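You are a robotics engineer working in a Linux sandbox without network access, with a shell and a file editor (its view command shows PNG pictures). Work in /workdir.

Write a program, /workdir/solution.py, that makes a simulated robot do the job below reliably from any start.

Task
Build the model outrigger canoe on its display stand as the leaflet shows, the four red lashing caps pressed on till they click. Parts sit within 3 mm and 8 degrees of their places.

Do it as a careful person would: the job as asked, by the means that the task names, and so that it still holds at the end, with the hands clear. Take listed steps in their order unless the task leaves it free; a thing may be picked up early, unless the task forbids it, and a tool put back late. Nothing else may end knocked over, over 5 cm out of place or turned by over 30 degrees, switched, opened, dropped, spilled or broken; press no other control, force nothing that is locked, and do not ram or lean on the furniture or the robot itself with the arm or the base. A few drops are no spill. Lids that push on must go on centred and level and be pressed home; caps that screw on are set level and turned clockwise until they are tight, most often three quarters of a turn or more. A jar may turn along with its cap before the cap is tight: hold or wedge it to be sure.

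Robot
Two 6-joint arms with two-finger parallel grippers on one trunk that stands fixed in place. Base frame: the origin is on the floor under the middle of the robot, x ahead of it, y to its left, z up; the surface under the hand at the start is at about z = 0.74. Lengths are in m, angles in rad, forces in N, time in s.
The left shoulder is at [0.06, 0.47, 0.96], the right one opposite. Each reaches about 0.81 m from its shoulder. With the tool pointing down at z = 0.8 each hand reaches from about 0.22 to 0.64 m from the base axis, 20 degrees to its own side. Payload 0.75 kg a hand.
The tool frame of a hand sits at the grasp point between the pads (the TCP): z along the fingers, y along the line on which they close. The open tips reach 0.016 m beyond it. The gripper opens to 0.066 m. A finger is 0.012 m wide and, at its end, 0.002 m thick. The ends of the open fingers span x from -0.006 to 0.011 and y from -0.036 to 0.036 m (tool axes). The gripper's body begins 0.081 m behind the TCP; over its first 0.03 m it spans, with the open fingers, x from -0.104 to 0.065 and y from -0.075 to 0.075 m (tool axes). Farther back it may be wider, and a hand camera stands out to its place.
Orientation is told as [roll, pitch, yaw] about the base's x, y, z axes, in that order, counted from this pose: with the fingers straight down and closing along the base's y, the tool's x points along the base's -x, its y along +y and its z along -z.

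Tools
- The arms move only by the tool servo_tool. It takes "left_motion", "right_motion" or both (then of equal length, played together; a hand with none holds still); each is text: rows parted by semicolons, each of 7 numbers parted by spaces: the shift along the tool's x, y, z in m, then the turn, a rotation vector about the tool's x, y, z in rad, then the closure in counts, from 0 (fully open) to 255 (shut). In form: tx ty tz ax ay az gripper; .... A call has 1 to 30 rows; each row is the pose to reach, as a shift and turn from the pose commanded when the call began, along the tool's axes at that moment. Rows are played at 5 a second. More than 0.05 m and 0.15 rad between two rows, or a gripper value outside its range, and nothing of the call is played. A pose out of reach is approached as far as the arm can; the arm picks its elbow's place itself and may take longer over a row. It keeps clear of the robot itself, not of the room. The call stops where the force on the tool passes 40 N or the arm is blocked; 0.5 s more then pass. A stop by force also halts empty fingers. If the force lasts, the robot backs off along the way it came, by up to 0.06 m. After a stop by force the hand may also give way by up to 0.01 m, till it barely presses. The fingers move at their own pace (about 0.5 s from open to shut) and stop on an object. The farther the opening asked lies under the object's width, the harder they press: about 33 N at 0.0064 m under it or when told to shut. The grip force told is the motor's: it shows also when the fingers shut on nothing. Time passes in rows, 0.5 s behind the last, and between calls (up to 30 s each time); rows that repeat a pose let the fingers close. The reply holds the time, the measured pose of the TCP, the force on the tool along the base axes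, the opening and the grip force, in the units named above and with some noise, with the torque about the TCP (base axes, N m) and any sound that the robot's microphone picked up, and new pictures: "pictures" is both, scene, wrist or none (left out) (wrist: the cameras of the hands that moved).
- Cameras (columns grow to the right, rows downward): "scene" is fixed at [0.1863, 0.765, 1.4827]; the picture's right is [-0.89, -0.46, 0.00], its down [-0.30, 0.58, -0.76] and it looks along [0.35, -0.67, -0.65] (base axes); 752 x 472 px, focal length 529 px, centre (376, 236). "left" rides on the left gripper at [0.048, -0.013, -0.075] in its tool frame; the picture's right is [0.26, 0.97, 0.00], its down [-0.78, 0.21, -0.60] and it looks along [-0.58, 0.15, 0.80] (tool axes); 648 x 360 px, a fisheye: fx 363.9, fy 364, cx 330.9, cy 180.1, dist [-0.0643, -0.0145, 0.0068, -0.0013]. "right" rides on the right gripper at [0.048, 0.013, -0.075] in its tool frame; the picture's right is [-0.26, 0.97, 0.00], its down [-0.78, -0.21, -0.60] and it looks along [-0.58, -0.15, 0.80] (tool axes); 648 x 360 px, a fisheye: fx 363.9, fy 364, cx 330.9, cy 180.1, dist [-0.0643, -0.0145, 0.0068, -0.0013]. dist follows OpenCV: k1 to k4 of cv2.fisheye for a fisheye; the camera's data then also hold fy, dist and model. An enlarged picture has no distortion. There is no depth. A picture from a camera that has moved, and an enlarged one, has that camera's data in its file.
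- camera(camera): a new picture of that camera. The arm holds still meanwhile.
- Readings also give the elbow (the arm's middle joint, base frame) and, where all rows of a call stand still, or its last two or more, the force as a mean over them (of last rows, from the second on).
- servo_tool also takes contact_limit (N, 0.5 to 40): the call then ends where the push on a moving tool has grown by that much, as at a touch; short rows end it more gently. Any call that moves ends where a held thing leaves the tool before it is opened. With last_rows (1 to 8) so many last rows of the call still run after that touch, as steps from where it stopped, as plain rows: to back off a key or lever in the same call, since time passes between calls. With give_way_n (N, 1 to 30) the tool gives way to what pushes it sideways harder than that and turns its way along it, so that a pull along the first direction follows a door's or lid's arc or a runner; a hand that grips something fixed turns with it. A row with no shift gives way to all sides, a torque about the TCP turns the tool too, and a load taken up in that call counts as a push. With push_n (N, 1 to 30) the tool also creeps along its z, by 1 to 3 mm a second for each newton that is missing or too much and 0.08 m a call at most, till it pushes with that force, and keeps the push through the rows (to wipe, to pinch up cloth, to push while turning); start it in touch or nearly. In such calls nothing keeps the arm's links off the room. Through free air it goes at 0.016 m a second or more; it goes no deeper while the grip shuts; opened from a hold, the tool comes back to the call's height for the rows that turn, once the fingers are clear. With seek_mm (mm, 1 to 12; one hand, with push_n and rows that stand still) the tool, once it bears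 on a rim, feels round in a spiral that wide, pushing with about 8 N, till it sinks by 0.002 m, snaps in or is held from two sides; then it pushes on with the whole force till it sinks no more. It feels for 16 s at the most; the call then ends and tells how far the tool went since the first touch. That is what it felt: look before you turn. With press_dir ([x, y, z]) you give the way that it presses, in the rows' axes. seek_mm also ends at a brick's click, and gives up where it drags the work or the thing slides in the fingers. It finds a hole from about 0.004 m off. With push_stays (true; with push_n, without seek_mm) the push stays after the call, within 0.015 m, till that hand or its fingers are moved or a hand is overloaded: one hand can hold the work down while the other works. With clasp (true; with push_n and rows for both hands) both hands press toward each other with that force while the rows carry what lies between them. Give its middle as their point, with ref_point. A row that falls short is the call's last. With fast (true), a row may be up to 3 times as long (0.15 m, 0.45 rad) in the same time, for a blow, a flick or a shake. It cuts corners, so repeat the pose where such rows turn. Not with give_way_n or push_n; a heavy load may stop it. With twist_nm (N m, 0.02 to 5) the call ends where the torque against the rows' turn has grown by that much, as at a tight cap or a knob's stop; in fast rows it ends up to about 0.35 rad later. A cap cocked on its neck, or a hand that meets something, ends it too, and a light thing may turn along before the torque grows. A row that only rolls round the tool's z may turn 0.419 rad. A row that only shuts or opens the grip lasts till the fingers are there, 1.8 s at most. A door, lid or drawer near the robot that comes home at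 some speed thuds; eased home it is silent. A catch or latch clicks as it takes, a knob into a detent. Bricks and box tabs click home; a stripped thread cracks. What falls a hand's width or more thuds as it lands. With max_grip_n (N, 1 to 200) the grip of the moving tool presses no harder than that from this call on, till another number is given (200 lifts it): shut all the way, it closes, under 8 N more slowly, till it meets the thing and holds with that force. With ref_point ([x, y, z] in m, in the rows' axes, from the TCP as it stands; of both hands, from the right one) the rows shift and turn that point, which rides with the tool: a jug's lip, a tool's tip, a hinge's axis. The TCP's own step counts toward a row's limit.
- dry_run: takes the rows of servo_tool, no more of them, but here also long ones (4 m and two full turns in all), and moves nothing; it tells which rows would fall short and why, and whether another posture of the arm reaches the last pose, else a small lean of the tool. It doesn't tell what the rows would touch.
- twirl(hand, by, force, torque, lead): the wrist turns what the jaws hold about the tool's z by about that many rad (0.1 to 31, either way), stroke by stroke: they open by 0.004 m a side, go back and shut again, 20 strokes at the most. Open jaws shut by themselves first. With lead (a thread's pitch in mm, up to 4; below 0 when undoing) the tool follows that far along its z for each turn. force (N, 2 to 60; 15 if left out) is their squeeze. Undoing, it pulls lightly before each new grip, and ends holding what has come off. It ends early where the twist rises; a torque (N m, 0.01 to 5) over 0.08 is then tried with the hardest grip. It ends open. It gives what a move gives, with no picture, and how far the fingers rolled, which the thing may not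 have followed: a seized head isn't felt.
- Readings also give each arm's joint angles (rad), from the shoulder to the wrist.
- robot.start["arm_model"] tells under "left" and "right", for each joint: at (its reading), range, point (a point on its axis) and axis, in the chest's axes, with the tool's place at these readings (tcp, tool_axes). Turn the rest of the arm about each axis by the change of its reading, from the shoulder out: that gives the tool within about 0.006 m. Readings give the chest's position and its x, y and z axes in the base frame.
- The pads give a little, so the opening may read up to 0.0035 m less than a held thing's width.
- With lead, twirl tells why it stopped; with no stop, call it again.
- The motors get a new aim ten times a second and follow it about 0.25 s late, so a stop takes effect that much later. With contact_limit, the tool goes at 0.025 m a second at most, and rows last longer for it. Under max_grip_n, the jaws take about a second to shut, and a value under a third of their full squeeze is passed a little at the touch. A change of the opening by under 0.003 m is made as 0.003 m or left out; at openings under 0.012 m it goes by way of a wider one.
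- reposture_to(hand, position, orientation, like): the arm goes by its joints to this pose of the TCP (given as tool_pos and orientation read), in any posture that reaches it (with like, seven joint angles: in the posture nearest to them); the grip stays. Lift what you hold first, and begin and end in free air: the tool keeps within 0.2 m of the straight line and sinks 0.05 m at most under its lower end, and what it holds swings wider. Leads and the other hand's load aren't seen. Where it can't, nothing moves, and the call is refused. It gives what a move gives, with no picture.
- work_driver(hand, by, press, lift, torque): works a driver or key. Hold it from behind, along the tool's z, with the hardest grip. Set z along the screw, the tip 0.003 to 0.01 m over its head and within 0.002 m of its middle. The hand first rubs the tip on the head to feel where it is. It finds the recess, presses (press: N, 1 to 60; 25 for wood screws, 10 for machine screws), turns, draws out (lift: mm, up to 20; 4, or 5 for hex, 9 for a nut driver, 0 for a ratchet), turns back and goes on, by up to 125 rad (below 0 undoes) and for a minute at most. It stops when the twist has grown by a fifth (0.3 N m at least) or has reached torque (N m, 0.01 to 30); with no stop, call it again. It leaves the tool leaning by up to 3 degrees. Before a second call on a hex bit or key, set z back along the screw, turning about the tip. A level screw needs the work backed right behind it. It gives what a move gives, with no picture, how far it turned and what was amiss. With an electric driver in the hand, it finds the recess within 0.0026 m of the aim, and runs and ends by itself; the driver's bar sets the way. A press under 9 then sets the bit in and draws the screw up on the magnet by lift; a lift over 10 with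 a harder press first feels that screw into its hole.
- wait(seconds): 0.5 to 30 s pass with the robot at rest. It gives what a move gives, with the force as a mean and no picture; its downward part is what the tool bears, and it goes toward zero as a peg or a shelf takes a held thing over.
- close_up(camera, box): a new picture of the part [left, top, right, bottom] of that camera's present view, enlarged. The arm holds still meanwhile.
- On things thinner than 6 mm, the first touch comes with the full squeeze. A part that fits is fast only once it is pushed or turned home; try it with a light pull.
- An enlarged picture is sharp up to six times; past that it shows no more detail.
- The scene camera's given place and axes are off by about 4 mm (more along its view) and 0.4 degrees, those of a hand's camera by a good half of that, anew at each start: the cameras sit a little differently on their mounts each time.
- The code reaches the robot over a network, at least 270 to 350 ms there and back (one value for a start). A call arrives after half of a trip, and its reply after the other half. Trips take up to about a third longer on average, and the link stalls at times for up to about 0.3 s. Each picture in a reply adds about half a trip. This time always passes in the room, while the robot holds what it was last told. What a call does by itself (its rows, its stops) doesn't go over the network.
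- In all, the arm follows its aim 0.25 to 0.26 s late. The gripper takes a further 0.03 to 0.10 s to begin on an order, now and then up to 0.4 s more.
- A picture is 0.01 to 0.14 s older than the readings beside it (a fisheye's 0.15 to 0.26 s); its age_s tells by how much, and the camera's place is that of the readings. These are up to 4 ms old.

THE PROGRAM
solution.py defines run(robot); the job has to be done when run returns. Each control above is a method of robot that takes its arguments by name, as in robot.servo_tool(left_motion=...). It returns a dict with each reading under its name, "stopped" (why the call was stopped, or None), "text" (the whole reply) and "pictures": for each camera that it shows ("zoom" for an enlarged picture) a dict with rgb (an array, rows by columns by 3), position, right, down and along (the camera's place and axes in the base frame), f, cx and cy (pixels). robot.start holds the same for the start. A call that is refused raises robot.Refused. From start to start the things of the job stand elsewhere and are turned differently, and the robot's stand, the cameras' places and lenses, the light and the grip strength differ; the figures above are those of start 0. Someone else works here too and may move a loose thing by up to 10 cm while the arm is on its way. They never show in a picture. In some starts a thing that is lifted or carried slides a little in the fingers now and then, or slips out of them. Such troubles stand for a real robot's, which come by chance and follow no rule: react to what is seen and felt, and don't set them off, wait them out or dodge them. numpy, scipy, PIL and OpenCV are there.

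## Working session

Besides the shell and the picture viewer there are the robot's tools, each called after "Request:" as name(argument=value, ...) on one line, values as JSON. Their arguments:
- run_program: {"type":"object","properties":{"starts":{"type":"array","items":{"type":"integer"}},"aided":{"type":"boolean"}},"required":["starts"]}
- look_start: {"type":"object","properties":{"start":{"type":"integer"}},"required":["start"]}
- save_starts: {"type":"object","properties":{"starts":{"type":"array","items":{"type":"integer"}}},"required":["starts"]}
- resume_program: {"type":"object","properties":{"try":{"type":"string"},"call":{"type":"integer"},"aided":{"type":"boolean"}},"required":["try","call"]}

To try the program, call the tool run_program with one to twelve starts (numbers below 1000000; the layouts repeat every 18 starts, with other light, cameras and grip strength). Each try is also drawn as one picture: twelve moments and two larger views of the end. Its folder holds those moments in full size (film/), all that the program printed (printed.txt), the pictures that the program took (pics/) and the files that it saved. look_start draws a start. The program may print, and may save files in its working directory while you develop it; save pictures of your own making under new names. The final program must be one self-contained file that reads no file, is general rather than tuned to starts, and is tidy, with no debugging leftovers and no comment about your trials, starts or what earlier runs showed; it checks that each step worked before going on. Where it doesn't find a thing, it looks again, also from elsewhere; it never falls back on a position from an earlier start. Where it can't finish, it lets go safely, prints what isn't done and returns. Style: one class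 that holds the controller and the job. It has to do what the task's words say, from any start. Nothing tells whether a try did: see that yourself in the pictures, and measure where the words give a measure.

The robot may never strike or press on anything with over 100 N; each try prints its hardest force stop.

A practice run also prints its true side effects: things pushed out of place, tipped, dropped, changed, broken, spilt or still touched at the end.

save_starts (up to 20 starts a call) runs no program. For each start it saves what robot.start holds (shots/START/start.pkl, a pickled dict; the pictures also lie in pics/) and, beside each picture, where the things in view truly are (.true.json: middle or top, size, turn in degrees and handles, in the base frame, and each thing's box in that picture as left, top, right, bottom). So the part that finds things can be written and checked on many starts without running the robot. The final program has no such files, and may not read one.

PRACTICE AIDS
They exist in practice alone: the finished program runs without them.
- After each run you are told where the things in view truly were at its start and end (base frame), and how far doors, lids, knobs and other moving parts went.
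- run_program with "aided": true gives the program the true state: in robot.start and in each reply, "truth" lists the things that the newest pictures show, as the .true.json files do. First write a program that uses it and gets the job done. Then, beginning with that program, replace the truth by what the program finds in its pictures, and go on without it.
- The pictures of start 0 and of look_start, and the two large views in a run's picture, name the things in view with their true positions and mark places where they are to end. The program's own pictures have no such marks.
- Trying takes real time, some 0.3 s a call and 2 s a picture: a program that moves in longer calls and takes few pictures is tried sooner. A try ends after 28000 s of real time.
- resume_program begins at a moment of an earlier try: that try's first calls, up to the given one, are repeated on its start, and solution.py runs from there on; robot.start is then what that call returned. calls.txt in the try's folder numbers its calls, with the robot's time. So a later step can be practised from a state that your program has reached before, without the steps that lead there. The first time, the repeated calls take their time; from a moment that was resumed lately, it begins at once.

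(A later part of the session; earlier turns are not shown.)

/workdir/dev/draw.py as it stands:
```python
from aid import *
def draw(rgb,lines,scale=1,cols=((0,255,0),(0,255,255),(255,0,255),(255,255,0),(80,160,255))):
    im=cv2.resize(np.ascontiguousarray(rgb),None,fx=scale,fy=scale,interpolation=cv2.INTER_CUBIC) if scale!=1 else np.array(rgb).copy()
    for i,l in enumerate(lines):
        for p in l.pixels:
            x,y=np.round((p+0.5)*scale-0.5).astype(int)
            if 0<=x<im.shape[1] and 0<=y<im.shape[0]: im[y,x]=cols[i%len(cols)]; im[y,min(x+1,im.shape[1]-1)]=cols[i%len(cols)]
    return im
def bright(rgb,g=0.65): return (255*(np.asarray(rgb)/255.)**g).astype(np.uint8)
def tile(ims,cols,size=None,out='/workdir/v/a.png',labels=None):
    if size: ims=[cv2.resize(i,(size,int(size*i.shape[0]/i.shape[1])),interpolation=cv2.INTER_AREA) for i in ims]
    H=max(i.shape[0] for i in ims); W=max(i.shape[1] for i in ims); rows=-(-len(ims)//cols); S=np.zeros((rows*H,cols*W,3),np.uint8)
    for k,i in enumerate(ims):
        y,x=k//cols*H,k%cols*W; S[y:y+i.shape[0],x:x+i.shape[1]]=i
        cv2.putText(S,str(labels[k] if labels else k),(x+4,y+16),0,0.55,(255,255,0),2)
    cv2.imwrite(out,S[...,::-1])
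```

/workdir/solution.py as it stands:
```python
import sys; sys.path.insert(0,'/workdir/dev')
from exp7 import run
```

```bash
cd /workdir; cat src/kit.py; cat dev/build.py; cat src/head.txt; ls runs | tail -20; grep -n "small_sail\|SETBACK\|!!" runs/041_start64/log.txt | tail -60
```

```text
from body import *

# ------------------------------------------------------------------ the kit


def site(point, closing, up, width, most=120, turns=1, spins=False):
    """The grasps at a point of a part: the pads close along closing, and the tool leans from -up about that line.

    A part that is held by a round shaft spins easily in the fingers.
    """
    grasps = []
    for lean, flip, turn in itertools.product(np.radians(np.arange(-most, most + 1, 12)), (1, -1), range(turns)):
        spin = rotation(up * np.pi * turn / turns)
        y, z = spin @ unit(np.array(closing)) * flip, spin @ rotation(unit(np.array(closing)) * lean) @ -up
        R = np.c_[np.cross(y, z), y, z]
        grasps.append(Record(T=frame(R, np.array(point) * MM - R @ PAD), point=np.array(point) * MM, width=width * MM, spins=spins))
    return grasps


def edgewise(point, closing, width):
    """The grasps on the edges of a flat part, which are the only ones while it lies on a face."""
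    return [grasp for side in (-1, 1) for grasp in site(point, closing, side * Y, width, 60)]


def rest(form, weight_at, down):
    """The pose on a table, with its weight over the origin, of a shape that lies on the face its weight bears on along down."""
    faces = ConvexHull(form.corners).equations
    heights = -faces[:, :3] @ weight_at - faces[:, 3]
    face = np.argmax(faces[:, :3] @ down / heights)
    R = swing(faces[face, :3], -Z)
    return frame(R, Z * heights[face] - R @ weight_at)


def kind(form, turns, weight_at, downs, *sites):
    """A kind of part: its shape, the turns about z that leave it alike, its centre of mass, how it can lie and its grasps."""
    grasps = [grasp for grasps in sites for grasp in grasps
              if min(gripper_gap(hand, apply(inverse(grasp.T), form.skin), grasp.width + 6 * MM) for hand in HANDS) > 0]
    turns, weight_at = np.array([placed(yaw=2 * np.pi * i / turns) for i in range(turns)]), np.array(weight_at) * MM
    return Record(form=form, turns=turns, weight_at=weight_at, grasps=grasps, rests=[rest(form, weight_at, down) for down in downs],
                  gaps={}, tools=np.array([turns @ grasp.T for grasp in grasps]), widths=np.array([[grasp.width] for grasp in grasps]))


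def sail_sites(top, heights):
    widths = np.interp([*heights, 37], [15, top], [10.8, 5.6])
    return [site((0, 0, z), Y, Z, width, turns=4 if z == 37 else 1, spins=True) for z, width in zip([*heights, 37], widths)]


KINDS = {
    "stand": kind(stand_shape(), 1, (0, 0, 7), [-Z], *[site((s * x, y, 24), Y, Z, width, 48) for s in (-1, 1) for x, y, width in ((50, -61, 37), (60, 55, 56.4))]),
    "float": kind(float_shape(), 2, (0, 0, 11), [-Z, Y], *[site((x, 0, 9), Y, Z, 20.6, 72) for x in (0, 24)]),
    "hull": kind(hull_shape(), 2, (0, 0, 20), [-Z, Y], *[site((x, 0, 25), Y, Z, 45.5, 60) for x in (0, 23)]),
    "seat": kind(seat_shape(), 2, (0, 0, 12), [-Z, X, Z], *[site((0, y, 14), X, Z, 14, 180) for y in (0, 20.5)], site((0, 0, 16.5), Y, Z, 51.8, 180)),
    "boom": kind(boom_shape(), 2, (0, 0, 4.5), [-Z, X, unit(Z + X * 0.9)], *[site((0, y, 6), X, Z, 14.2, 180) for y in (0, 28, 52)]),
    "cap": kind(cap_shape(), 24, (0, 0, 7.3), [-Z, Z, X], site((0, 0, 9.5), Y, Z, 15.6, 180)),
    "platform": kind(platform_shape(), 2, (0, 0, 4), [-Z, unit(Z + Y * 0.4)], *[site((x, 0, 6), Y, Z, 46, 72) for x in (0, 20, 60)]),
    "tiki": kind(tiki_shape(), 1, (0, 0, 24), [-Z, X, Y, -X, -Y], site((0, 0, 35), Y, Z, 21.6, 96, 8), site((0, 0, 9), Y, Z, 20.2, 120, 2)),
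    "drum": kind(drum_shape(), 24, (0, 0, 16), [-Z, Z, X], site((0, 0, 19), Y, Z, 24.4, 180)),
    "prow": kind(prow_shape(), 1, (-20, 0, 9), [Y, -Y, -Z], *[site((x, 0, z), Y, Z, 11.6) for x, z in ((-6, 8), (-28, 12), (-52, 22))],
                 edgewise((-24, 0, 10.5), (0.27, 0, 0.96), 13.5), edgewise((-42, 0, 16), (0.45, 0, 0.89), 11.5)),
    "stern": kind(stern_shape(), 1, (15, 0, 26), [Y, -Y], *[site((x, 0, z), Y, Z, 11.6) for x, z in ((8, 14), (20, 36), (26, 62))],
                  edgewise((21, 0, 38), (0.96, 0, -0.27), 17)),
    "paddle": kind(paddle_shape(), 2, (0, 0, 70), [Y], site((0, 0, 88), Y, Z, 4.2), site((0, 0, 50), Y, Z, 6.4, turns=4, spins=True)),
    "large_sail": kind(large_sail_shape(), 1, (25, 0, 125), [Y, -Y], *sail_sites(230, (75, 125, 195))),
    "small_sail": kind(small_sail_shape(), 1, (17, 0, 100), [Y, -Y], *sail_sites(170, (72, 102, 137))),
    "paddle_rack": kind(paddle_rack_shape(), 2, (0, 0, 2), [-Z]),
    "post_rack": kind(post_rack_shape(), 2, (0, 0, 2), [-Z]),
    "sail_rack": kind(sail_rack_shape(), 2, (0, 0, 2), [-Z]),
    "rail": kind(rail_shape(), 2, (0, 0, 2), [-Z]),
}


# The flat tops that a part may lie on: half their length, half their width and their height.
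TOPS = {"stand": np.array([150, 87.5, 12]) * MM, "rail": np.array([4.7, 61.2, 4.4]) * MM,
        **{name: KINDS[name].form.corners.max(0) for name in KINDS if name.endswith("rack")}}
# The parts that come in racks: the rack, how far from its middle the slots are, how high the part's origin is and how it leans.
SLOTS = {"large_sail": ("sail_rack", 66, 4, 0.05), "small_sail": ("sail_rack", 66, 4, 0.05), "paddle": ("paddle_rack", 40.3, 4, 0),
         "stern": ("post_rack", 75, 19.3, 0.035), "prow": ("post_rack", 75, 19.3, -0.06)}
# The order in which things are looked for: large ones first, so that they can't be taken for small ones.
KIT = ("stand", "hull", "float", "post_rack", "sail_rack", "paddle_rack", "large_sail", "small_sail", "stern", "paddle", "paddle", "platform",
       "boom", "boom", "rail", "prow", "drum", "tiki", "seat", "seat", "seat", "cap", "cap", "cap", "cap")
LARGE = KIT.index("stern")


def leaflet():
    """The steps in the leaflet's order.

    Each has a part's place on the stand (mm), how deep the part goes in, and its joints: the step that holds it there
    and the point of the part that first engages.
    """
    steps = []

    def step(name, place, depth, *joints):
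        steps.append(Record(kind=name, T=placed(*place), depth=depth * MM, thing=None, done=False, clicked=False, attempts=0, failures=[],
                            hosts=[host for host, _ in joints], points=np.array([point for _, point in joints]) * MM))
        return steps[-1]

    keel, foot, hull_y, float_y = 21.3, (0, 0, 0), 54.75, -61.25
    deck, middle = keel + 39.6, (hull_y + float_y) / 2
    stand = step("stand", (0, 0, 0), 0)
    outrigger = step("float", (0, float_y, keel), 12, (stand, (-50, 0, 0)), (stand, (50, 0, 0)))
    hull = step("hull", (0, hull_y, keel), 12, (stand, (-60, 0, 0)), (stand, (60, 0, 0)))
    for x in (46, 0, -46):
        step("seat", (x, hull_y, deck - 13.2), 13.2, (hull, foot))
    booms = [step("boom", (x, middle, deck), 19.4, (hull, (0, 58, 0)), (outrigger, (0, -58, 0))) for x in (85, -85)]
    for host, x in itertools.product((hull, outrigger), (85, -85)):
        step("cap", (x, host.T[1, 3] / MM, deck + 10.7), 8.7, (host, foot))
    platform = step("platform", (0, middle, deck + 9.8), 9.2, (booms[0], (85, 0, 0)), (booms[1], (-85, 0, 0)))
    step("tiki", (-36, middle, deck + 18.8), 10, (platform, foot))
    step("drum", (36, middle, deck + 18.8), 10, (platform, foot))
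    step("prow", (-178, hull_y, deck), 15.2, (hull, (0, 0, -15.2)))
    step("stern", (178, hull_y, deck), 15.2, (hull, (0, 0, -15.2)))
    for x in (128.3, -128.3):
        step("paddle", (x, -5.3, 14), 16.3, (stand, foot))
    step("large_sail", (-128, hull_y, deck - 14), 14, (hull, foot))
    step("small_sail", (128, hull_y, deck - 14), 14, (hull, foot))
    return steps
"""python dev/build.py [out]: joins src/* into one self-contained file"""
import ast,re,sys
SRC='/workdir/src/'
def stripped(name):
    text=open(SRC+name+'.py').read(); tree=ast.parse(text); lines=text.split('\n'); drop=set()
    def dev(s): return isinstance(s,ast.Expr) and isinstance(s.value,ast.Call) and isinstance(s.value.func,ast.Attribute) and s.value.func.attr in('note','snap')
    for node in ast.walk(tree):
        for field in('body','orelse','finalbody'):
            body=getattr(node,field,None)
            if isinstance(body,list):
                assert not body or not all(dev(s) for s in body),(name,body[0].lineno)
                for s in body:
                    if dev(s) or isinstance(s,ast.ImportFrom) and s.names[0].name=='*': drop|=set(range(s.lineno-1,s.end_lineno))
                    if isinstance(s,ast.FunctionDef) and s.name in('note','rel'): drop|=set(range(s.lineno-1,s.end_lineno+1))
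    return '\n'.join(l for i,l in enumerate(lines) if i not in drop).strip('\n')
head=open(SRC+'head.txt').read().strip('\n')
parts=[head+'\n'+stripped('geo')]+[stripped(n) for n in('forms','shapes','sight','body','kit')]
consts,bodies=[],[]
for n in('core','hands','seek','fit','job'):
    a,b=re.split(r'^class (?:Core|Hands|Seek|Fit|Job)\b.*\n',stripped(n),flags=re.M)
    if n=='core': a,exc=a.split('class Setback'); exc='class Setback'+exc.strip('\n')
    if n=='job': b,run=b.split('\ndef run(')
    if a.strip(): consts.append(a.strip('\n'))
    bodies.append(b.strip('\n'))
parts+=['# ------------------------------------------------------------------ the job\n\n'+'\n'.join(consts),exc,
        'class Builder:\n    """The controller of both arms, and the job that they do."""\n\n'+'\n\n'.join(bodies),'def run('+run.replace('Job(','Builder(').strip('\n')]
text='\n\n\n'.join(parts)+'\n'
tree=ast.parse(text)
# unused names
names=[n.id for n in ast.walk(tree) if isinstance(n,ast.Name) and isinstance(n.ctx,ast.Load)]+[n.attr for n in ast.walk(tree) if isinstance(n,ast.Attribute)]
for n in ast.walk(tree):
    if isinstance(n,ast.FunctionDef):
        if n.name not in names and n.name not in('run','__init__'): print('unused def',n.name)
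        loads={x.id for x in ast.walk(n) if isinstance(x,ast.Name) and isinstance(x.ctx,ast.Load)}
        un={x.id for x in ast.walk(n) if isinstance(x,ast.Name) and isinstance(x.ctx,ast.Store)}|{a.arg for a in n.args.args}
        un-=loads|{'_','self'}
        if un: print('unused in',n.name,un)
for n in tree.body:
    if isinstance(n,ast.Assign):
        for x in ast.walk(n.targets[0]):
            if isinstance(x,ast.Name) and x.id not in names: print('unused const',x.id)
defs=[n.name for c in tree.body if isinstance(c,ast.ClassDef) for n in c.body if isinstance(n,ast.FunctionDef)]
print('dups',{d for d in defs if defs.count(d)>1},'lines',text.count('\n'),'longest',max(map(len,text.split('\n'))))
open(sys.argv[1] if len(sys.argv)>1 else '/workdir/solution.py','w').write(text)
"""Builds the model outrigger canoe on its display stand.

The parts are found by laying the outlines of their known shapes on the cameras' pictures. One Kalman filter holds their
poses together with the errors of the arms and cameras. The stand is drawn within easy reach; then each part is taken
up, brought over its place while both hands' cameras watch, lowered into its joints and checked. The caps are pressed
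till they are heard to click.
"""
039_start24
039_start27
039_start33
039_start34
039_start35
039_start38
039_start41
040_start33
041_start54
041_start55
041_start58
041_start59
041_start60
041_start63
041_start64
041_start65
042_start63
043_start63
044_start63
045_start63
501:[1035 1786s]   REGAIN small_sail [0.67 0.79] [0.65 0.79] [ 0.7 -0.1  0.1  1.3 -4.9  0.8]
508:[1057 1813s]   REGAIN small_sail [0.63 0.81] [0.56 0.77] [  1.3  -0.3   0.9   2.6  10.2 -35.2]
529:[1101 1869s]   REGAIN small_sail [0.57 0.75] [0.63 0.74] [ -0.6  -0.7  -1.1   1.8 -84.8  25.3]
532:[1107 1869s]   REGAIN small_sail [0.56 0.72] [0.54 0.74] [-0.4 -0.   0.8 -3.5 -1.3  2.8]
534:[1109 1869s] SETBACK Setback('the stand is not where it was')
536:   !! 1111 servo_tool {'heard': 'thud, thud, thud, thud'}
541:[1120 1911s]   REGAIN small_sail [0.26 0.27] [0.37 0.41] [ 0.1 -0.  -0.  -0.3 -0.4 -0. ]
544:[1126 1911s]   REGAIN small_sail [0.23 0.29] [0.43 0.36] [ 0. -0. -0. -0. -0. -0.]
545:[1126 1911s] SETBACK Setback('the stand is not where it was')
551:[1137 1947s]   REGAIN small_sail [0.25 0.34] [0.59 0.38] [ 0. -0. -0. -0. -0. -0.]
553:[1143 1955s]   REGAIN small_sail [0.25 0.33] [0.46 0.52] [   2.9    1.3   -3.1   23.3 -311.1 -235.1]
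556:[1147 1955s] SETBACK Setback('the stand is not where it was')
562:[1158 1988s]   REGAIN small_sail [0.48 0.5 ] [0.52 0.5 ] [ 0.1 -0.  -0.3 -0.5 -0.6 -0.1]
564:[1164 1996s]   REGAIN small_sail [0.52 0.38] [0.68 0.39] [ -1.6   0.2   8.7 -20.9  41.  649.3]
566:   !! 1168 servo_tool {'heard': 'pop, pop'}
567:   !! 1169 servo_tool {'heard': 'thud, thud'}
568:[1171 2012s]   REGAIN small_sail [0.81 0.49] [0.64 0.5 ] [ 0.7  0.4 -1.  35.1 -9.3 20.1]
571:[1177 2012s]   REGAIN small_sail [0.8 0.5] [0.39 0.5 ] [ -0.1   0.   -1.1   8.7  -3.9 -23.2]
573:[1183 2023s]   REGAIN small_sail [0.81 0.55] [0.79 0.52] [ -0.6  -1.1  -2.9 -12.6   8.7  -2.2]
576:[1189 2023s]   REGAIN small_sail [0.78 0.47] [0.79 0.47] [ -0.2  -0.8  -2.1  -5.9   5.9 -14. ]
578:[1191 2023s] SETBACK Setback('the stand is not where it was')
585:[1206 2070s]   REGAIN small_sail [0.71 0.51] [0.56 0.57] [  0.6  -0.5   1.2 -11.2  35.7  16.5]
588:[1212 2070s]   REGAIN small_sail [0.74 0.53] [0.57 0.61] [ 0.   0.3  0.1  6.   1.4 35.2]
590:[1214 2070s] SETBACK Setback('the stand is not where it was')
596:[1225 2111s]   REGAIN small_sail [0.74 0.56] [0.76 0.56] [  0.2  -0.5   1.7 -10.9  14.  -23.6]
598:[1231 2120s]   REGAIN small_sail [0.74 0.41] [0.34 0.26] [  1.1   0.5  -2.5  22.  -28.5  -7. ]
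601:[1237 2120s]   REGAIN small_sail [0.73 0.38] [0.6  0.34] [-0.1  0.1  0.5  1.5  7.6  3.2]
603:[1239 2120s] SETBACK Setback('the stand is not where it was')
613:[1259 2173s]   REGAIN small_sail [0.77 0.5 ] [0.7  0.55] [  -0.3   -0.9   -1.7   -6.3    9.6 -119.8]
616:[1265 2173s]   REGAIN small_sail [0.72 0.48] [0.74 0.59] [ -0.7   1.1  -4.   10.4   0.5 630.7]
618:[1272 2204s]   REGAIN small_sail [0.63 0.65] [0.74 0.64] [  0.1   0.2   4.  -26.1  -8.4 -24.6]
621:[1276 2204s] SETBACK Setback('the stand is not where it was')
627:[1289 2247s]   REGAIN small_sail [0.79 0.63] [0.74 0.6 ] [ 0.1  0.4 -1.6 26.6  6.2 32.9]
629:[1295 2254s]   REGAIN small_sail [0.83 0.58] [0.81 0.53] [-0.1  0.2 -0.1 13.  32.8 -8. ]
632:[1303 2262s]   REGAIN small_sail [0.59 0.51] [0.79 0.54] [  0.1   0.1  -1.1  27.1  47.7 -53. ]
635:[1307 2262s] SETBACK Setback('the stand is not where it was')
744:[1436 2428s]   sighted small_sail [0.364]
745:[1437 2428s]   REGAIN small_sail [0.48] [0.62] [  0.7  -0.1  -2.1 -41.3 144.1  74.6]
746:[1442 2437s]   sighted small_sail [0.252]
747:[1443 2437s]   REGAIN small_sail [0.24] [0.24] [0. 0. 0. 0. 0. 0.]
748:[1443 2437s] SETBACK Setback('the small_sail is not where it was')
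753:[1449 2457s] examine [558. 428. 831.] ['small_sail']
754:[1452 2463s] examine [ 373. -403.  748.] ['small_sail']
755:[1456 2472s] examine [ 376. -297.  748.] ['small_sail']
756:[1459 2478s]   try small_sail [0.563 0.84  1.   ]
757:[1460 2478s] confirm right small_sail [np.float64(0.7), np.float64(0.66)] [ 373. -404.  744.]
764:[1478 2514s] SETBACK Setback('the float has left its place')
789:[1564 2752s] SETBACK Setback('found no float')
797:[1582 2786s] SETBACK Setback('the hull has left its place')
824:[1670 3085s] SETBACK Setback('found no hull')
851:[1757 3374s] SETBACK Setback('found no hull')
859:[1775 3407s] SETBACK Setback('the platform has left its place')
894:[1866 3726s] SETBACK Setback('found no platform')
934:[1963 4006s] SETBACK Setback('found no platform')
942:[1984 4060s] SETBACK Setback('the paddle has left its place')
1011:[2099 4413s] SETBACK Setback('found no paddle')
1062:[2205 4738s] SETBACK Setback('found no paddle')
1113:[2326 5106s] SETBACK Setback('found no float')
1156:[2425 5416s] SETBACK Setback('found no float')
1205:[2528 5727s] SETBACK Setback('found no float')
```

```bash
cd /workdir; sed -n 490,540p runs/041_start64/log.txt | cut -c1-220
```

```text
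[999 1708s] plan 4.00 left [ 0.  0. 72.] [ 0.866  0.    -0.5  ] handover
[1002 1721s]   sighted small_sail [0.811]
[1004 1723s]   sighted small_sail [0.772 0.82  0.792]
[1007 1728s] grip small_sail left 8.6 8.9
[1013 1746s]   REGAIN small_sail [0.55 0.78] [0.5  0.71] [-0.  -0.1  6.5 -2.2 -1.6  3.2]
[1015 1750s]   sighted small_sail [0.571 0.782 0.817]
[1018 1756s] grip small_sail right 5.6 6.7
[1023 1770s] plan 1.23 right [  0.   0. 137.] [-0.208  0.    -0.978] None
[1027 1780s]   REGAIN small_sail [0.54 0.74] [0.58 0.8 ] [ -0.1  -0.4 -11.8   5.2   2.5 -21.4]
[1029 1780s]   insp [0.59 0.8 ] [0.55 0.55] rel [-0.4 -2.2 16.8 -0.1  0.3 -0.8]
[1033 1786s]   insp [0.66 0.84] [0.36 0.69] rel [-1.   0.8 18.3  0.1  0.1  0. ]
[1035 1786s]   REGAIN small_sail [0.67 0.79] [0.65 0.79] [ 0.7 -0.1  0.1  1.3 -4.9  0.8]
[1037 1786s]   insp [0.66 0.61] [0.58 0.7 ] rel [ 0.1  1.  18.3  0.2 -0.1  0.2]
[1045 1803s]   trimmed 6 [-0.2 -0.9  0.   0.4 -0.4  0.2] 9.6
[1048 1804s]   insp [0.69 0.77] [0.58 0.7 ] rel [-2.3  0.1 13.9 -0.4  0.1  0.4]
[1048 1804s]   down 10.5 [-1.8  0.7 13.5 -0.3  0.2  0.3] 13.9
[1050 1804s]   insp [0.68 0.78] [0.51 0.75] rel [-1.5  0.  13.  -0.6 -0.3  1.9]
[1052 1804s]   insp [0.7  0.77] [0.53 0.73] rel [-1.8 -0.  13.9 -0.8 -0.8  2. ]
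[1057 1813s]   REGAIN small_sail [0.63 0.81] [0.56 0.77] [  1.3  -0.3   0.9   2.6  10.2 -35.2]
[1059 1813s]   insp [0.64 0.57] [0.58 0.75] rel [-0.9  0.6 36.8  0.2  1.  -2.5]
[1062 1820s]   insp [0.62 0.6 ] [0.6  0.81] rel [-1.   0.1 38.3  0.4  1.  -2.4]
[1066 1824s]   insp [0.59 0.74] [0.61 0.79] rel [-1.8 -0.5 20.   0.   0.5  0.1]
[1071 1834s]   trimmed 5 [ 0.3 -0.5  0.  -0.2 -0.8 -0.3] 11.3
[1074 1835s]   insp [0.71 0.83] [0.5  0.82] rel [ 0.2 -0.5  9.  -0.7 -0.3  0.6]
[1074 1835s]   down 10.5 [ 0.6 -1.2  8.8 -1.  -0.1  0.5] 9.0
[1077 1838s]   insp [0.59 0.83] [0.62 0.82] rel [-0.1 -0.   8.1 -0.3 -0.2  0.2]
[1077 1838s]   down 6.5 [ 0.5 -0.2  8.  -0.1  0.1 -0.1] 8.1
[1080 1841s]   insp [0.61 0.85] [0.63 0.8 ] rel [ 0.2  0.4 -0.   0.  -0.3  0.6]
[1080 1841s]   down 2.5 [ 0.8  0.7  0.6  0.1 -0.3  0.4] -0.0
[1082 1841s]   insp [0.7  0.85] [0.51 0.8 ] rel [ 0.3  0.2  2.3 -0.2 -0.6  2.5]
[1085 1846s]   insp [0.74 0.84] [0.48 0.78] rel [ 0.   0.3  3.2 -0.2 -1.8  2.8]
[1085 1846s]   down -1.2 [ 0.1  0.4  1.1 -0.2 -0.6  2.5] 3.2
[1088 1850s]   insp [0.73 0.8 ] [0.51 0.8 ] rel [ 0.  -0.3  2.5  0.3  0.1 -0.6]
[1088 1850s]   wiggle 1 [ 0.2 -0.9  1.8  0.   0.1 -0.2] 2.5
[1091 1855s]   insp [0.75 0.82] [0.55 0.8 ] rel [ 0.   0.   3.1  0.   0.  -0.4]
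[1091 1855s]   wiggle 1.8 [-0.1  1.   1.9  0.3  0.2  0. ] 3.1
[1094 1859s]   insp [0.72 0.83] [0.53 0.8 ] rel [ 0.  -0.1  2.1  0.2 -0.2 -1.1]
[1094 1859s]   wiggle 2.6 [-1.   0.6  1.7  0.   0.3 -0.2] 2.1
[1096 1859s]   insp [0.7  0.76] [0.52 0.81] rel [-0.1 -0.2  2.3  0.2 -0.3 -1.1]
[1101 1869s]   REGAIN small_sail [0.57 0.75] [0.63 0.74] [ -0.6  -0.7  -1.1   1.8 -84.8  25.3]
[1103 1869s]   insp [0.65 0.28] [0.45 0.3 ] rel [ 8.9 -3.2 32.8 -0.2 -4.9  1.7]
[1105 1869s]   insp [0.57 0.36] [0.45 0.23] rel [ 8.7 -3.2 33.2 -0.2 -4.9  1.7]
[1107 1869s]   REGAIN small_sail [0.56 0.72] [0.54 0.74] [-0.4 -0.   0.8 -3.5 -1.3  2.8]
[1109 1869s]   insp [0.65 0.28] [0.45 0.31] rel [ 8.7 -3.5 34.4 -0.4 -5.2  1.9]
[1109 1869s] SETBACK Setback('the stand is not where it was')
[1109 1869s] examine [351.  22. 748.] ['stand']
   !! 1111 servo_tool {'heard': 'thud, thud, thud, thud'}
[1113 1890s]   try stand [0.569 0.71  0.875]
[1114 1890s] confirm left stand [np.float64(0.67)] [392.   2. 758.]
[1116 1899s] recheck stand True True
[1116 1899s] plan 1.23 right [  0.   0. 137.] [-0.208  0.    -0.978] None
```

```bash
cd /workdir; cat src/seek.py; cat dev/exp6.py; cat dev/devkit.py
```

```text
from hands import *

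LOOKOUTS = ((0.31, 0.07, -0.15), (0.44, 0.2, -0.5), (0.48, 0.46, -0.15), (0.3, 0.36, -0.15))
# How far the table's brightness and colour may differ between one camera's pictures.
DRIFT = np.array([0.3, 0.08, 0.08])


class Seek(Hands):
    # -------------------------------------------------------------- finding things

    def overview(self, camera, points=None):
        """A wide picture around the points, or of what lies ahead of a hand's fingers; it also tells the table's colour."""
        ahead = apply(self.pose(camera), unit(np.array([0, -0.25, 1])))
        view = self.expose(self.photograph(camera, ahead, 0.57) if points is None else self.photograph(camera, points, 0.09))
        pixels = np.argwhere(view.free[::8, ::8])[:, ::-1] * 8
        spots = self.rays_to(view, pixels, TABLE)[:, :2]
        x, y = pixels[((spots > self.area[0] + [0.02, 0.1]) & (spots < self.area[1] - 0.08)).all(1)].T
        if len(x) > 100 or not camera.colours:
            camera.colours.append(np.median(view.image[y, x] if len(x) else view.image[view.free], 0))
            camera.table = np.median(camera.colours, 0)
            view.table = camera.table + np.clip(camera.colours[-1] - camera.table, -DRIFT, DRIFT)
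        return view

    def find_edge(self):
        """Finds the table's front edge: the farthest long line across the scene camera's picture."""
        xs, slopes, ys = np.arange(0.15, 0.43, 0.002), np.linspace(-0.03, 0.03, 13), np.linspace(-0.5, 0.5, 100)
        lines = np.stack(np.broadcast_arrays(xs[:, None, None] + slopes[:, None] * ys, ys, TABLE), -1)
        view = self.expose(self.photograph(self.scene, lines[[0, -1], 0].reshape(-1, 3)))
        pixels = project(view, lines @ view.back[:3, :3].T + view.back[:3, 3])
        x, y = np.moveaxis(np.clip(pixels + 0.5, 0, view.size - 1).astype(int), -1, 0)
        near = closeness(view, pixels, np.gradient(pixels, axis=2)[..., ::-1] * [-1, 1], 2.5)
        support = ((near * view.free[y, x]).sum(2) / (view.free[y, x].sum(2) + 10)).max(1)
        self.area[0, 0] = xs[support > 0.55].max(initial=self.area[0, 0])
        self.note("edge", self.area[0, 0], [(round(x, 3), round(s, 2)) for x, s in zip(xs.tolist(), support.tolist()) if s > 0.4][-6:])

    def find_leaflet(self):
        """Finds what stands at the back of the table without being part of the kit, and takes it for a board that leans back."""
        spots = np.stack(np.broadcast_arrays(np.arange(0.65, 0.87, 0.008)[:, None], np.arange(-0.5, 0.5, 0.008), TABLE), -1)
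        view = self.overview(self.scene, spots[[0, 0, -1, -1], [0, -1, 0, -1]])
        x, y = np.moveaxis(np.clip(project(view, spots @ view.back[:3, :3].T + view.back[:3, 3]) + 0.5, 0, view.size - 1).astype(int), -1, 0)
        strange = view.free[y, x] & (norm((view.image[y, x] - view.table)[..., 1:], axis=-1) > 0.13)
        strange = ndimage.binary_opening(ndimage.binary_closing(np.pad(strange, 3, "edge"), np.ones((2, 2))), np.ones((5, 5)))[3:-3, 3:-3]
        foot = spots[strange.argmax(0), np.arange(strange.shape[1])][strange.any(0)]
        self.leaflet = np.concatenate([foot + [0.4 * height, 0, height] for height in np.arange(0.005, 0.26, 0.025)])

    def rays_to(self, view, pixels, heights):
        """Where the rays through these pixels come down to these heights."""
        eye = self.pose(view.camera)
        rays = np.c_[(pixels - view.centre) / view.f, np.ones(len(pixels))] @ eye[:3, :3].T
        return eye[:3, 3] + rays * ((heights - eye[2, 3]) / np.minimum(rays[:, 2], -1e-3))[:, None]

    def on_table(self, view, name, rests, count=6000):
        """The poses in which the view may show a part that lies in one of these ways, or anyhow if there are none, and their likeness."""
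        form, pixels, points, anyhow = KINDS[name].form, [], [], not rests
        for tone in np.unique(form.tones[form.tones > 0]):
            found = np.argwhere((tone_maps(view)[tone] > 0.8) & view.free)[:, ::-1]
            spots = self.rays_to(view, found, TABLE)[:, :2]
            found, number = found[((spots > self.area[0]) & (spots < self.area[1])).all(1)], int(count * np.mean(form.tones == tone))
            if len(found) > 30:
                pixels += list(self.random.choice(found, number))
                points += list(self.random.choice(form.skin[form.tones == tone], number))
        if len(pixels) < count / 8:
            return []
        rests = rests or [frame(R, Z * (lift - (form.corners @ R[2]).min()))
                          for R, lift in zip(Rotation.random(1000, self.random).as_matrix(), self.random.exponential(0.012, 1000))]
        turning, count = len(KINDS[name].turns) <= 2 or len(rests) > 1, len(pixels)
        poses = np.array(rests)[self.random.integers(len(rests), size=count)]
        poses[:, :3] = Rotation.from_rotvec(self.random.uniform(0, 2 * np.pi * turning, (count, 1)) * Z).as_matrix() @ poses[:, :3]
        points = np.einsum("nij,nj->ni", poses[:, :3, :3], points) + poses[:, :3, 3]
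        ground = self.ground(self.rays_to(view, np.array(pixels), TABLE + 0.015 + points[:, 2]) - points)
        poses[:, :3, 3] += self.rays_to(view, np.array(pixels), ground + points[:, 2]) - points
        step = 0.22 * form.radius / MM + 2
        if anyhow:
            for share, count in ((0.8, 60), (0.4, 20)):
                poses, _ = best_poses([view], form, poses, step * share, 0.3 * share, form.centre, count, broad=0.4)
        else:
            poses, _ = best_poses([view], form, poses, [step, step, 0], [0, 0, 0.35 * turning], form.centre)
        return list(zip(*best_poses([view], form, poses, [3, 3, 5], [0.05, 0.05, 0.03], form.centre, 12)))

    def in_rack(self, view, name):
        """The same for a part that stands in its rack."""
        poses = np.array(self.slots(name))
        self.expose(view, [thing for thing in self.things if thing.kind.endswith("rack")])
        return list(zip(*best_poses([view], KINDS[name].form, poses, 2.5, 0.05, 0 * Z))) if len(poses) else []

    def confirm(self, camera, thing, T, racked):
        """Checks in an enlarged picture that the thing is at T (camera frame), and enters it there if so."""
        view = self.photograph(camera, apply(self.pose(camera) @ T, thing.form.corners))
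        before, results = self.remember(), [(0.66 if thing.kind.endswith("rack") else 0.58, self.remember())]
        for settled in (True, False)[:1 + (thing.fallen or thing.kind in ("platform", "prow"))]:
            self.put(thing, camera, T)
            middle = self.middle(thing)
            self.loosen(thing, [1, 1, 7 + 8 * thing.propped], [0.06 + 0.06 * thing.propped] * 2 + [0.03], frame(swing(Z, unit(middle - self.pose(camera)[:3, 3])), middle))
            self.attach(thing, None)
            if settled and racked:
                rack, apart, height, _ = SLOTS[thing.kind]
                slots = [apply(self.pose(self.the(rack)), np.array([x, 0, height]) * MM) for x in (-apart, apart)]
                self.assume(thing, frame(thing.T[:3, :3], min(slots, key=lambda slot: norm(slot - thing.T[:3, 3]))), 1.5, 1, self.the(rack))
            elif settled:
                self.assume(thing, self.resting(thing), [99, 99, 0.4], [0.004, 0.004, 9])
            results.append((np.nan_to_num(self.align(view, [thing])[0]) - 0.03 * (not settled), self.remember()))
            self.restore(before)
        score, memory = max(results, key=lambda result: result[0])
        self.restore(memory)
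        if thing.found and KINDS[thing.kind].grasps and (score < 0.68 or camera is self.scene or thing.propped):
            thing.glimpse = unit(self.middle(thing) - self.pose(camera)[:3, 3])
        self.note("confirm", camera.name, thing.kind, [round(r[0], 2) for r in results[1:]], thing.found and (self.middle(thing) * 1e3).round())
        return thing.found

    def still_there(self, camera, thing):
        return not self.look(camera, [thing])[0] < FAIR or self.regain(thing, [camera]).any()

    def scan(self, view):
        """Forgets the loose things that a view doesn't show at their places, and finds those that are missing."""
        known = [thing for thing in self.things if thing.found and thing.parent is None and inside(view, apply(view.back, self.middle(thing)))]
        self.match(view, known[:5])
        for thing in known:
            if KINDS[thing.kind].grasps and thing.step is None and view.camera is not self.scene:
                beneath = [other for other in known if other is thing or not KINDS[other.kind].grasps]
                like = best_poses([self.expose(view, beneath)], thing.form, self.pose(thing)[None], 1.5, 0.02, thing.form.centre, 1)[1][0]
                if like[2] > 0.7 and merit(like) < 0.5 and not self.still_there(view.camera, thing):
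                    self.forget(thing)
        cells = apply(view.back, CELLS)
        x, y = np.clip(project(view, cells), 0, view.size - 1).astype(int).T
        room = cv2.distanceTransform(self.expose(view).free.astype(np.uint8), cv2.DIST_L2, 3)[y, x] * cells[:, 2] / view.f
        self.searched += (np.clip(room / 0.025, 0, 1) * np.minimum(0.3 / norm(cells, axis=1), 1)) ** 2
        for name in dict.fromkeys(thing.kind for thing in self.things if not thing.found):
            spec, missing = KINDS[name], [thing for thing in self.things if thing.kind == name and not thing.found]
            fallen = any(thing.fallen for thing in missing)
            options = [(T, like, True) for T, like in self.in_rack(view, name)] if name in SLOTS else []
            if fallen or name == "prow" or name not in SLOTS:
                self.expose(view, [thing for thing in self.things if thing.kind in TOPS and (fallen or name in ("prow", "platform"))])
                options += [(T, like, False) for T, like in self.on_table(view, name, spec.rests if fallen or name == "prow" else spec.rests[:1])]
            if any(thing.propped for thing in missing):
                options += [(T, like, False) for T, like in self.on_table(view, name, [], 20000)]
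            options, tried, most = [(view.back @ T, like, racked) for T, like, racked in options], [], len(missing) + 2
            for T, like, racked in sorted(options, key=lambda option: -merit(option[1])):
                middle = apply(T, spec.form.centre)
                if missing and len(tried) < most and merit(like) > 0.57 and like[1] > 0.45 and like[2] > 0.7 - 0.15 * racked and all(
                        norm(np.cross(middle, ray)) > 0.009 + 0.2 * spec.form.radius for ray in tried):
                    tried.append(unit(middle))
                    self.note("  try", name, like)
                    if self.confirm(view.camera, missing[0], T, racked):
                        missing.pop(0)

    def visit(self, points, distances, **demands):
        """Takes the nearer free hand to look at the points; gives its camera if that could be done."""
        nearer = HANDS[int(points[:, 1].mean() < 0)]
        hand = OTHER[nearer] if self.arms[nearer].load else nearer
        with contextlib.suppress(Setback):
            self.retire(OTHER[hand])
            return self.peer(hand, points, distances, **demands) and self.arms[hand].camera

    def all_found(self, wanted):
        """Tells whether these things are found, after a second look from another side at all that has only been glimpsed."""
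        for thing in self.things:
            ray, thing.glimpse = thing.glimpse, None
            if thing.found and ray is not None:
                points = apply(self.pose(thing), thinned(thing.form.skin, 12))
                camera = self.visit(points, np.add((0.17, 0.32), thing.form.radius), across=[ray, 0.5 * Z], without=[thing])
                self.loosen(thing, [1.5, 1.5, 0.5], 0.02)
                if camera and not self.still_there(camera, thing):
                    thing.found = thing.lingers = False
                self.note("recheck", thing.kind, bool(camera), thing.found)
        return all(thing.found for thing in wanted)

    def examine(self, points, wanted, across):
        """Looks for the wanted things around the points: with the scene camera, then with a hand's from across these ways."""
        self.note("examine", (points.mean(0) * 1e3).round(), [thing.kind for thing in wanted if not thing.found])
        self.scan(self.overview(self.scene, points))
        camera = not self.all_found(wanted) and self.visit(points, (0.28, 0.44), across=across)
        if camera:
            self.scan(self.overview(camera))

    def search(self, wanted, near=None, views=20):
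        """Looks till the wanted things are found: in their racks, near a point, and where it has looked least."""
        for thing in wanted:
            if thing.kind in SLOTS and not self.all_found([thing]) and self.slots(thing.kind):
                points = np.concatenate([apply(W, thinned(thing.form.skin, 8)) for W in self.slots(thing.kind)])
                self.examine(points, [thing], [0.6 * Z, 0.7 * self.pose(self.the(SLOTS[thing.kind][0]))[:3, 0]])
        interest = 0.03 + (0 if near is None else np.exp(-0.5 * (norm((CELLS - near)[:, :2], axis=1) / 0.08) ** 2))
        interest, around = interest * (CELLS[:, 0] > self.area[0, 0] + 0.02), norm(CELLS[:, None] - CELLS, axis=2) < 0.07
        for i in range(views):
            if self.all_found(wanted):
                return
            weights = interest * 0.1**self.searched * np.clip(cKDTree(self.cloud()[:, :2]).query(CELLS[:, :2])[0] / 0.02, 0.3, 1)
            patch = np.nonzero(around[np.argmax(around @ weights)])[0]
            self.searched[patch] += 0.4
            self.examine(CELLS[patch[np.argsort(-weights[patch])[:8]]], wanted, [0.6 * rotation(Z * i) @ X, 0.6 * (Z if i % 2 else rotation(Z * i) @ Y)])

    def find_again(self, thing):
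        """Looks for a thing that has been moved or has fallen, first around the place where it last was."""
        self.searched[:] = 0
        self.search([thing], thing.seen_at, 4 if thing.fallen else 7)
        if not self.all_found([thing]):
            thing.fallen, thing.propped, self.searched[:] = True, thing.kind != "stand", 0
            self.search([thing], thing.seen_at)
        if not self.all_found([thing]):
            thing.seen_at = None
            raise Setback("found no %s" % thing.kind)

    def calibrate(self):
        """Learns the errors of each arm from views of the large parts and of its fingers."""
        large = [thing for thing in self.things[:3] if thing.found]
        if not large:
            raise Setback("found no stand")
        points = np.array([self.middle(thing) + Z * 0.03 for thing in large])
        for hand, arm in self.arms.items():
            ray = 0 * X
            for opening in (WIDEST, 0.03, 0.01):
                if self.peer(hand, points, (0.24, 0.33), across=[ray], opening=opening):
                    ray, fingers = unit(points.mean(0) - self.pose(arm.camera)[:3, 3]), self.fingers(arm)
                    self.look(arm.camera, large)
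                    self.look(arm.camera, fingers, [apply(self.pose(finger), PAD) for finger in fingers], 0.02)
            self.retire(hand)

    def survey(self):
        for hand in HANDS:
            self.slide(hand, frame(DOWN, [*self.tool(hand)[:2, 3], 1.08]), 0.15)
        for hand in HANDS:
            self.retire(hand)
        self.find_edge()
        for hand in HANDS:
            for x, y, yaw in LOOKOUTS:
                self.travel(hand, frame(rotation(Z * yaw * SIDE[hand]) @ DOWN, [x, y * SIDE[hand], 1.07]))
                self.scan(self.overview(self.arms[hand].camera))
            self.retire(hand)
        self.search(self.things[:LARGE], views=10)
        self.calibrate()
        wanted = [thing for thing in self.things if thing.kind != "rail"]
        self.search(wanted, views=8)
        for rack in {rack for rack, *_ in SLOTS.values()} - {SLOTS[thing.kind][0] for thing in self.things if thing.found and thing.kind in SLOTS}:
            self.forget(self.the(rack))
        self.search(wanted, views=8)
        spots = self.cloud()[:, :2]
        for hand in HANDS:
            self.retire(hand)
        self.find_leaflet()
        self.table = spots[:, 0].min(), 0.68, spots[:, 1].min(initial=-0.5), spots[:, 1].max(initial=0.5)
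        self.front = max(self.table[0] + 0.06, 0.385)
from devkit import *
from job import *
import traceback
class Exp(Dev,Job):
    def note(b,*a): b.say(*a)
    def overview(b,*a):
        v=super().overview(*a); cv2.imwrite('o/w%04d.jpg'%b.robot.n,bright(v.rgb)[...,::-1],[1,88]); return v
    def survey(b):
        super().survey(); pickle.dump([(t.kind,b.pose(t),t.found) for t in b.things],open('layout.pkl','wb')); b.say('MISSING',[t.kind for t in b.things if not t.found])
def run(robot):
    if robot.start['t']<1: b=Exp(Tap(robot)); b.begin(); go=b.build
    else: b=resume(Exp,robot,*open('/workdir/dev/resume.txt').read().split()); go=b.carry_on
    try: go()
    except Exception as e: b.say(traceback.format_exc()); print('FAILED',repr(e))
    try: b.finish()
    except Exception as e: b.say(traceback.format_exc())
"""development wrappers: logging, overlays, snapshots"""
from draw import *
import os,copy
class Dev:
    tag=''; keep=False
    def begin(s): s.views=[]; s.t0=time.time(); os.makedirs('o',exist_ok=True)
    def say(s,*a): print('[%d %.0fs]'%(s.robot.n,s.reading['t']),*a,file=open('log.txt','a'))
    def align(s,view,things,*a,**k):
        sc=super().align(view,things,*a,**k); n=s.robot.n
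        im=draw(bright(view.rgb),s.outlines(view,things,700)); cv2.putText(im,'%d %s %s'%(n,view.camera.name,' '.join('%s%.2f'%((t.kind or 'f')[:3],x) for t,x in zip(things,sc))),(5,im.shape[0]-8),0,0.7,(255,255,0),2)
        cv2.imwrite('o/%04d.jpg'%n,im[...,::-1],[1,88])
        if s.keep:
            arm=view.camera.parent
            pickle.dump(dict(pic=s.robot.last['pictures']['zoom'],Tc=s.pose(view.camera),cam=view.camera.name,mount=view.camera.T,w={h:s.opening(h) for h in HANDS},tools={h:s.tool(h) for h in HANDS},q={h:s.joints(h) for h in HANDS},
                things=[(t.kind,s.pose(t),getattr(t.parent,'hand',None)) for t in s.things if t.found],tag=s.tag),open('o/%04d.pkl'%n,'wb'))
        return sc
    def send(s,hand,aims,**k):
        q0=s.joints(hand); a0=joints_for(hand,s.aim(hand))
        try: super().send(hand,aims,**k)
        finally: pickle.dump(dict(n=s.robot.n,hand=hand,q0=q0,a0=a0,aims=[joints_for(hand,a) for a in aims[-3:]],count=len(aims),q=s.joints(hand),F=s.reading[hand+'_contact_force'],T=s.reading[hand+'_ft_torque']),open('moves.pkl','ab'))
    def snap(s,name):
        d={k:v for k,v in vars(s).items() if k not in('robot','views')}; d['reading']={k:v for k,v in s.reading.items() if k!='pictures'}
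        forms={id(v.form):k for k,v in KINDS.items()}
        class P(pickle.Pickler):
            def persistent_id(p,o): return forms.get(id(o))
        P(open('snap_%s_%d.pkl'%(name,s.robot.n),'wb')).dump(d)
    def unsnap(s,path):
        class U(pickle.Unpickler):
            def persistent_load(p,k): return KINDS[k].form
        vars(s).update(U(open(path,'rb')).load()); s.robot.n=int(path.split('_')[-1][:-4]); s.begin()
        if not hasattr(s,'leaflet'):
            f=pickle.load(open('/workdir/dev/feet.pkl','rb'))[int(path.split('_start')[1].split('/')[0])%18]; s.leaflet=f[f[:,1]<0.2]
        for t in s.things: vars(t).setdefault('propped',False)
        for t in s.steps: vars(t).setdefault('attempts',0); vars(t).setdefault('failures',[])
def sheet(run,ids,cols=4,size=480,out='/workdir/v/a.png'):
    import glob
    d=glob.glob('/workdir/runs/%s*'%run)[0]; fs=sorted(glob.glob(d+'/o/*.jpg'))
    fs=[f for f in fs if (ids[0]<=int(f[-8:-4])<=ids[1] if isinstance(ids,tuple) else int(f[-8:-4]) in ids)]
    tile([cv2.imread(f)[...,::-1] for f in fs],cols,size,out,['']*len(fs))
def resume(cls,robot,run,name):
    import glob
    b=cls.__new__(cls); b.robot=Tap(robot); b.unsnap(glob.glob('/workdir/runs/%s*/snap_%s_*.pkl'%(run,name))[-1]); return b
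if __name__=='__main__': sheet(sys.argv[1],eval(sys.argv[2]),*map(int,sys.argv[3:]))
```

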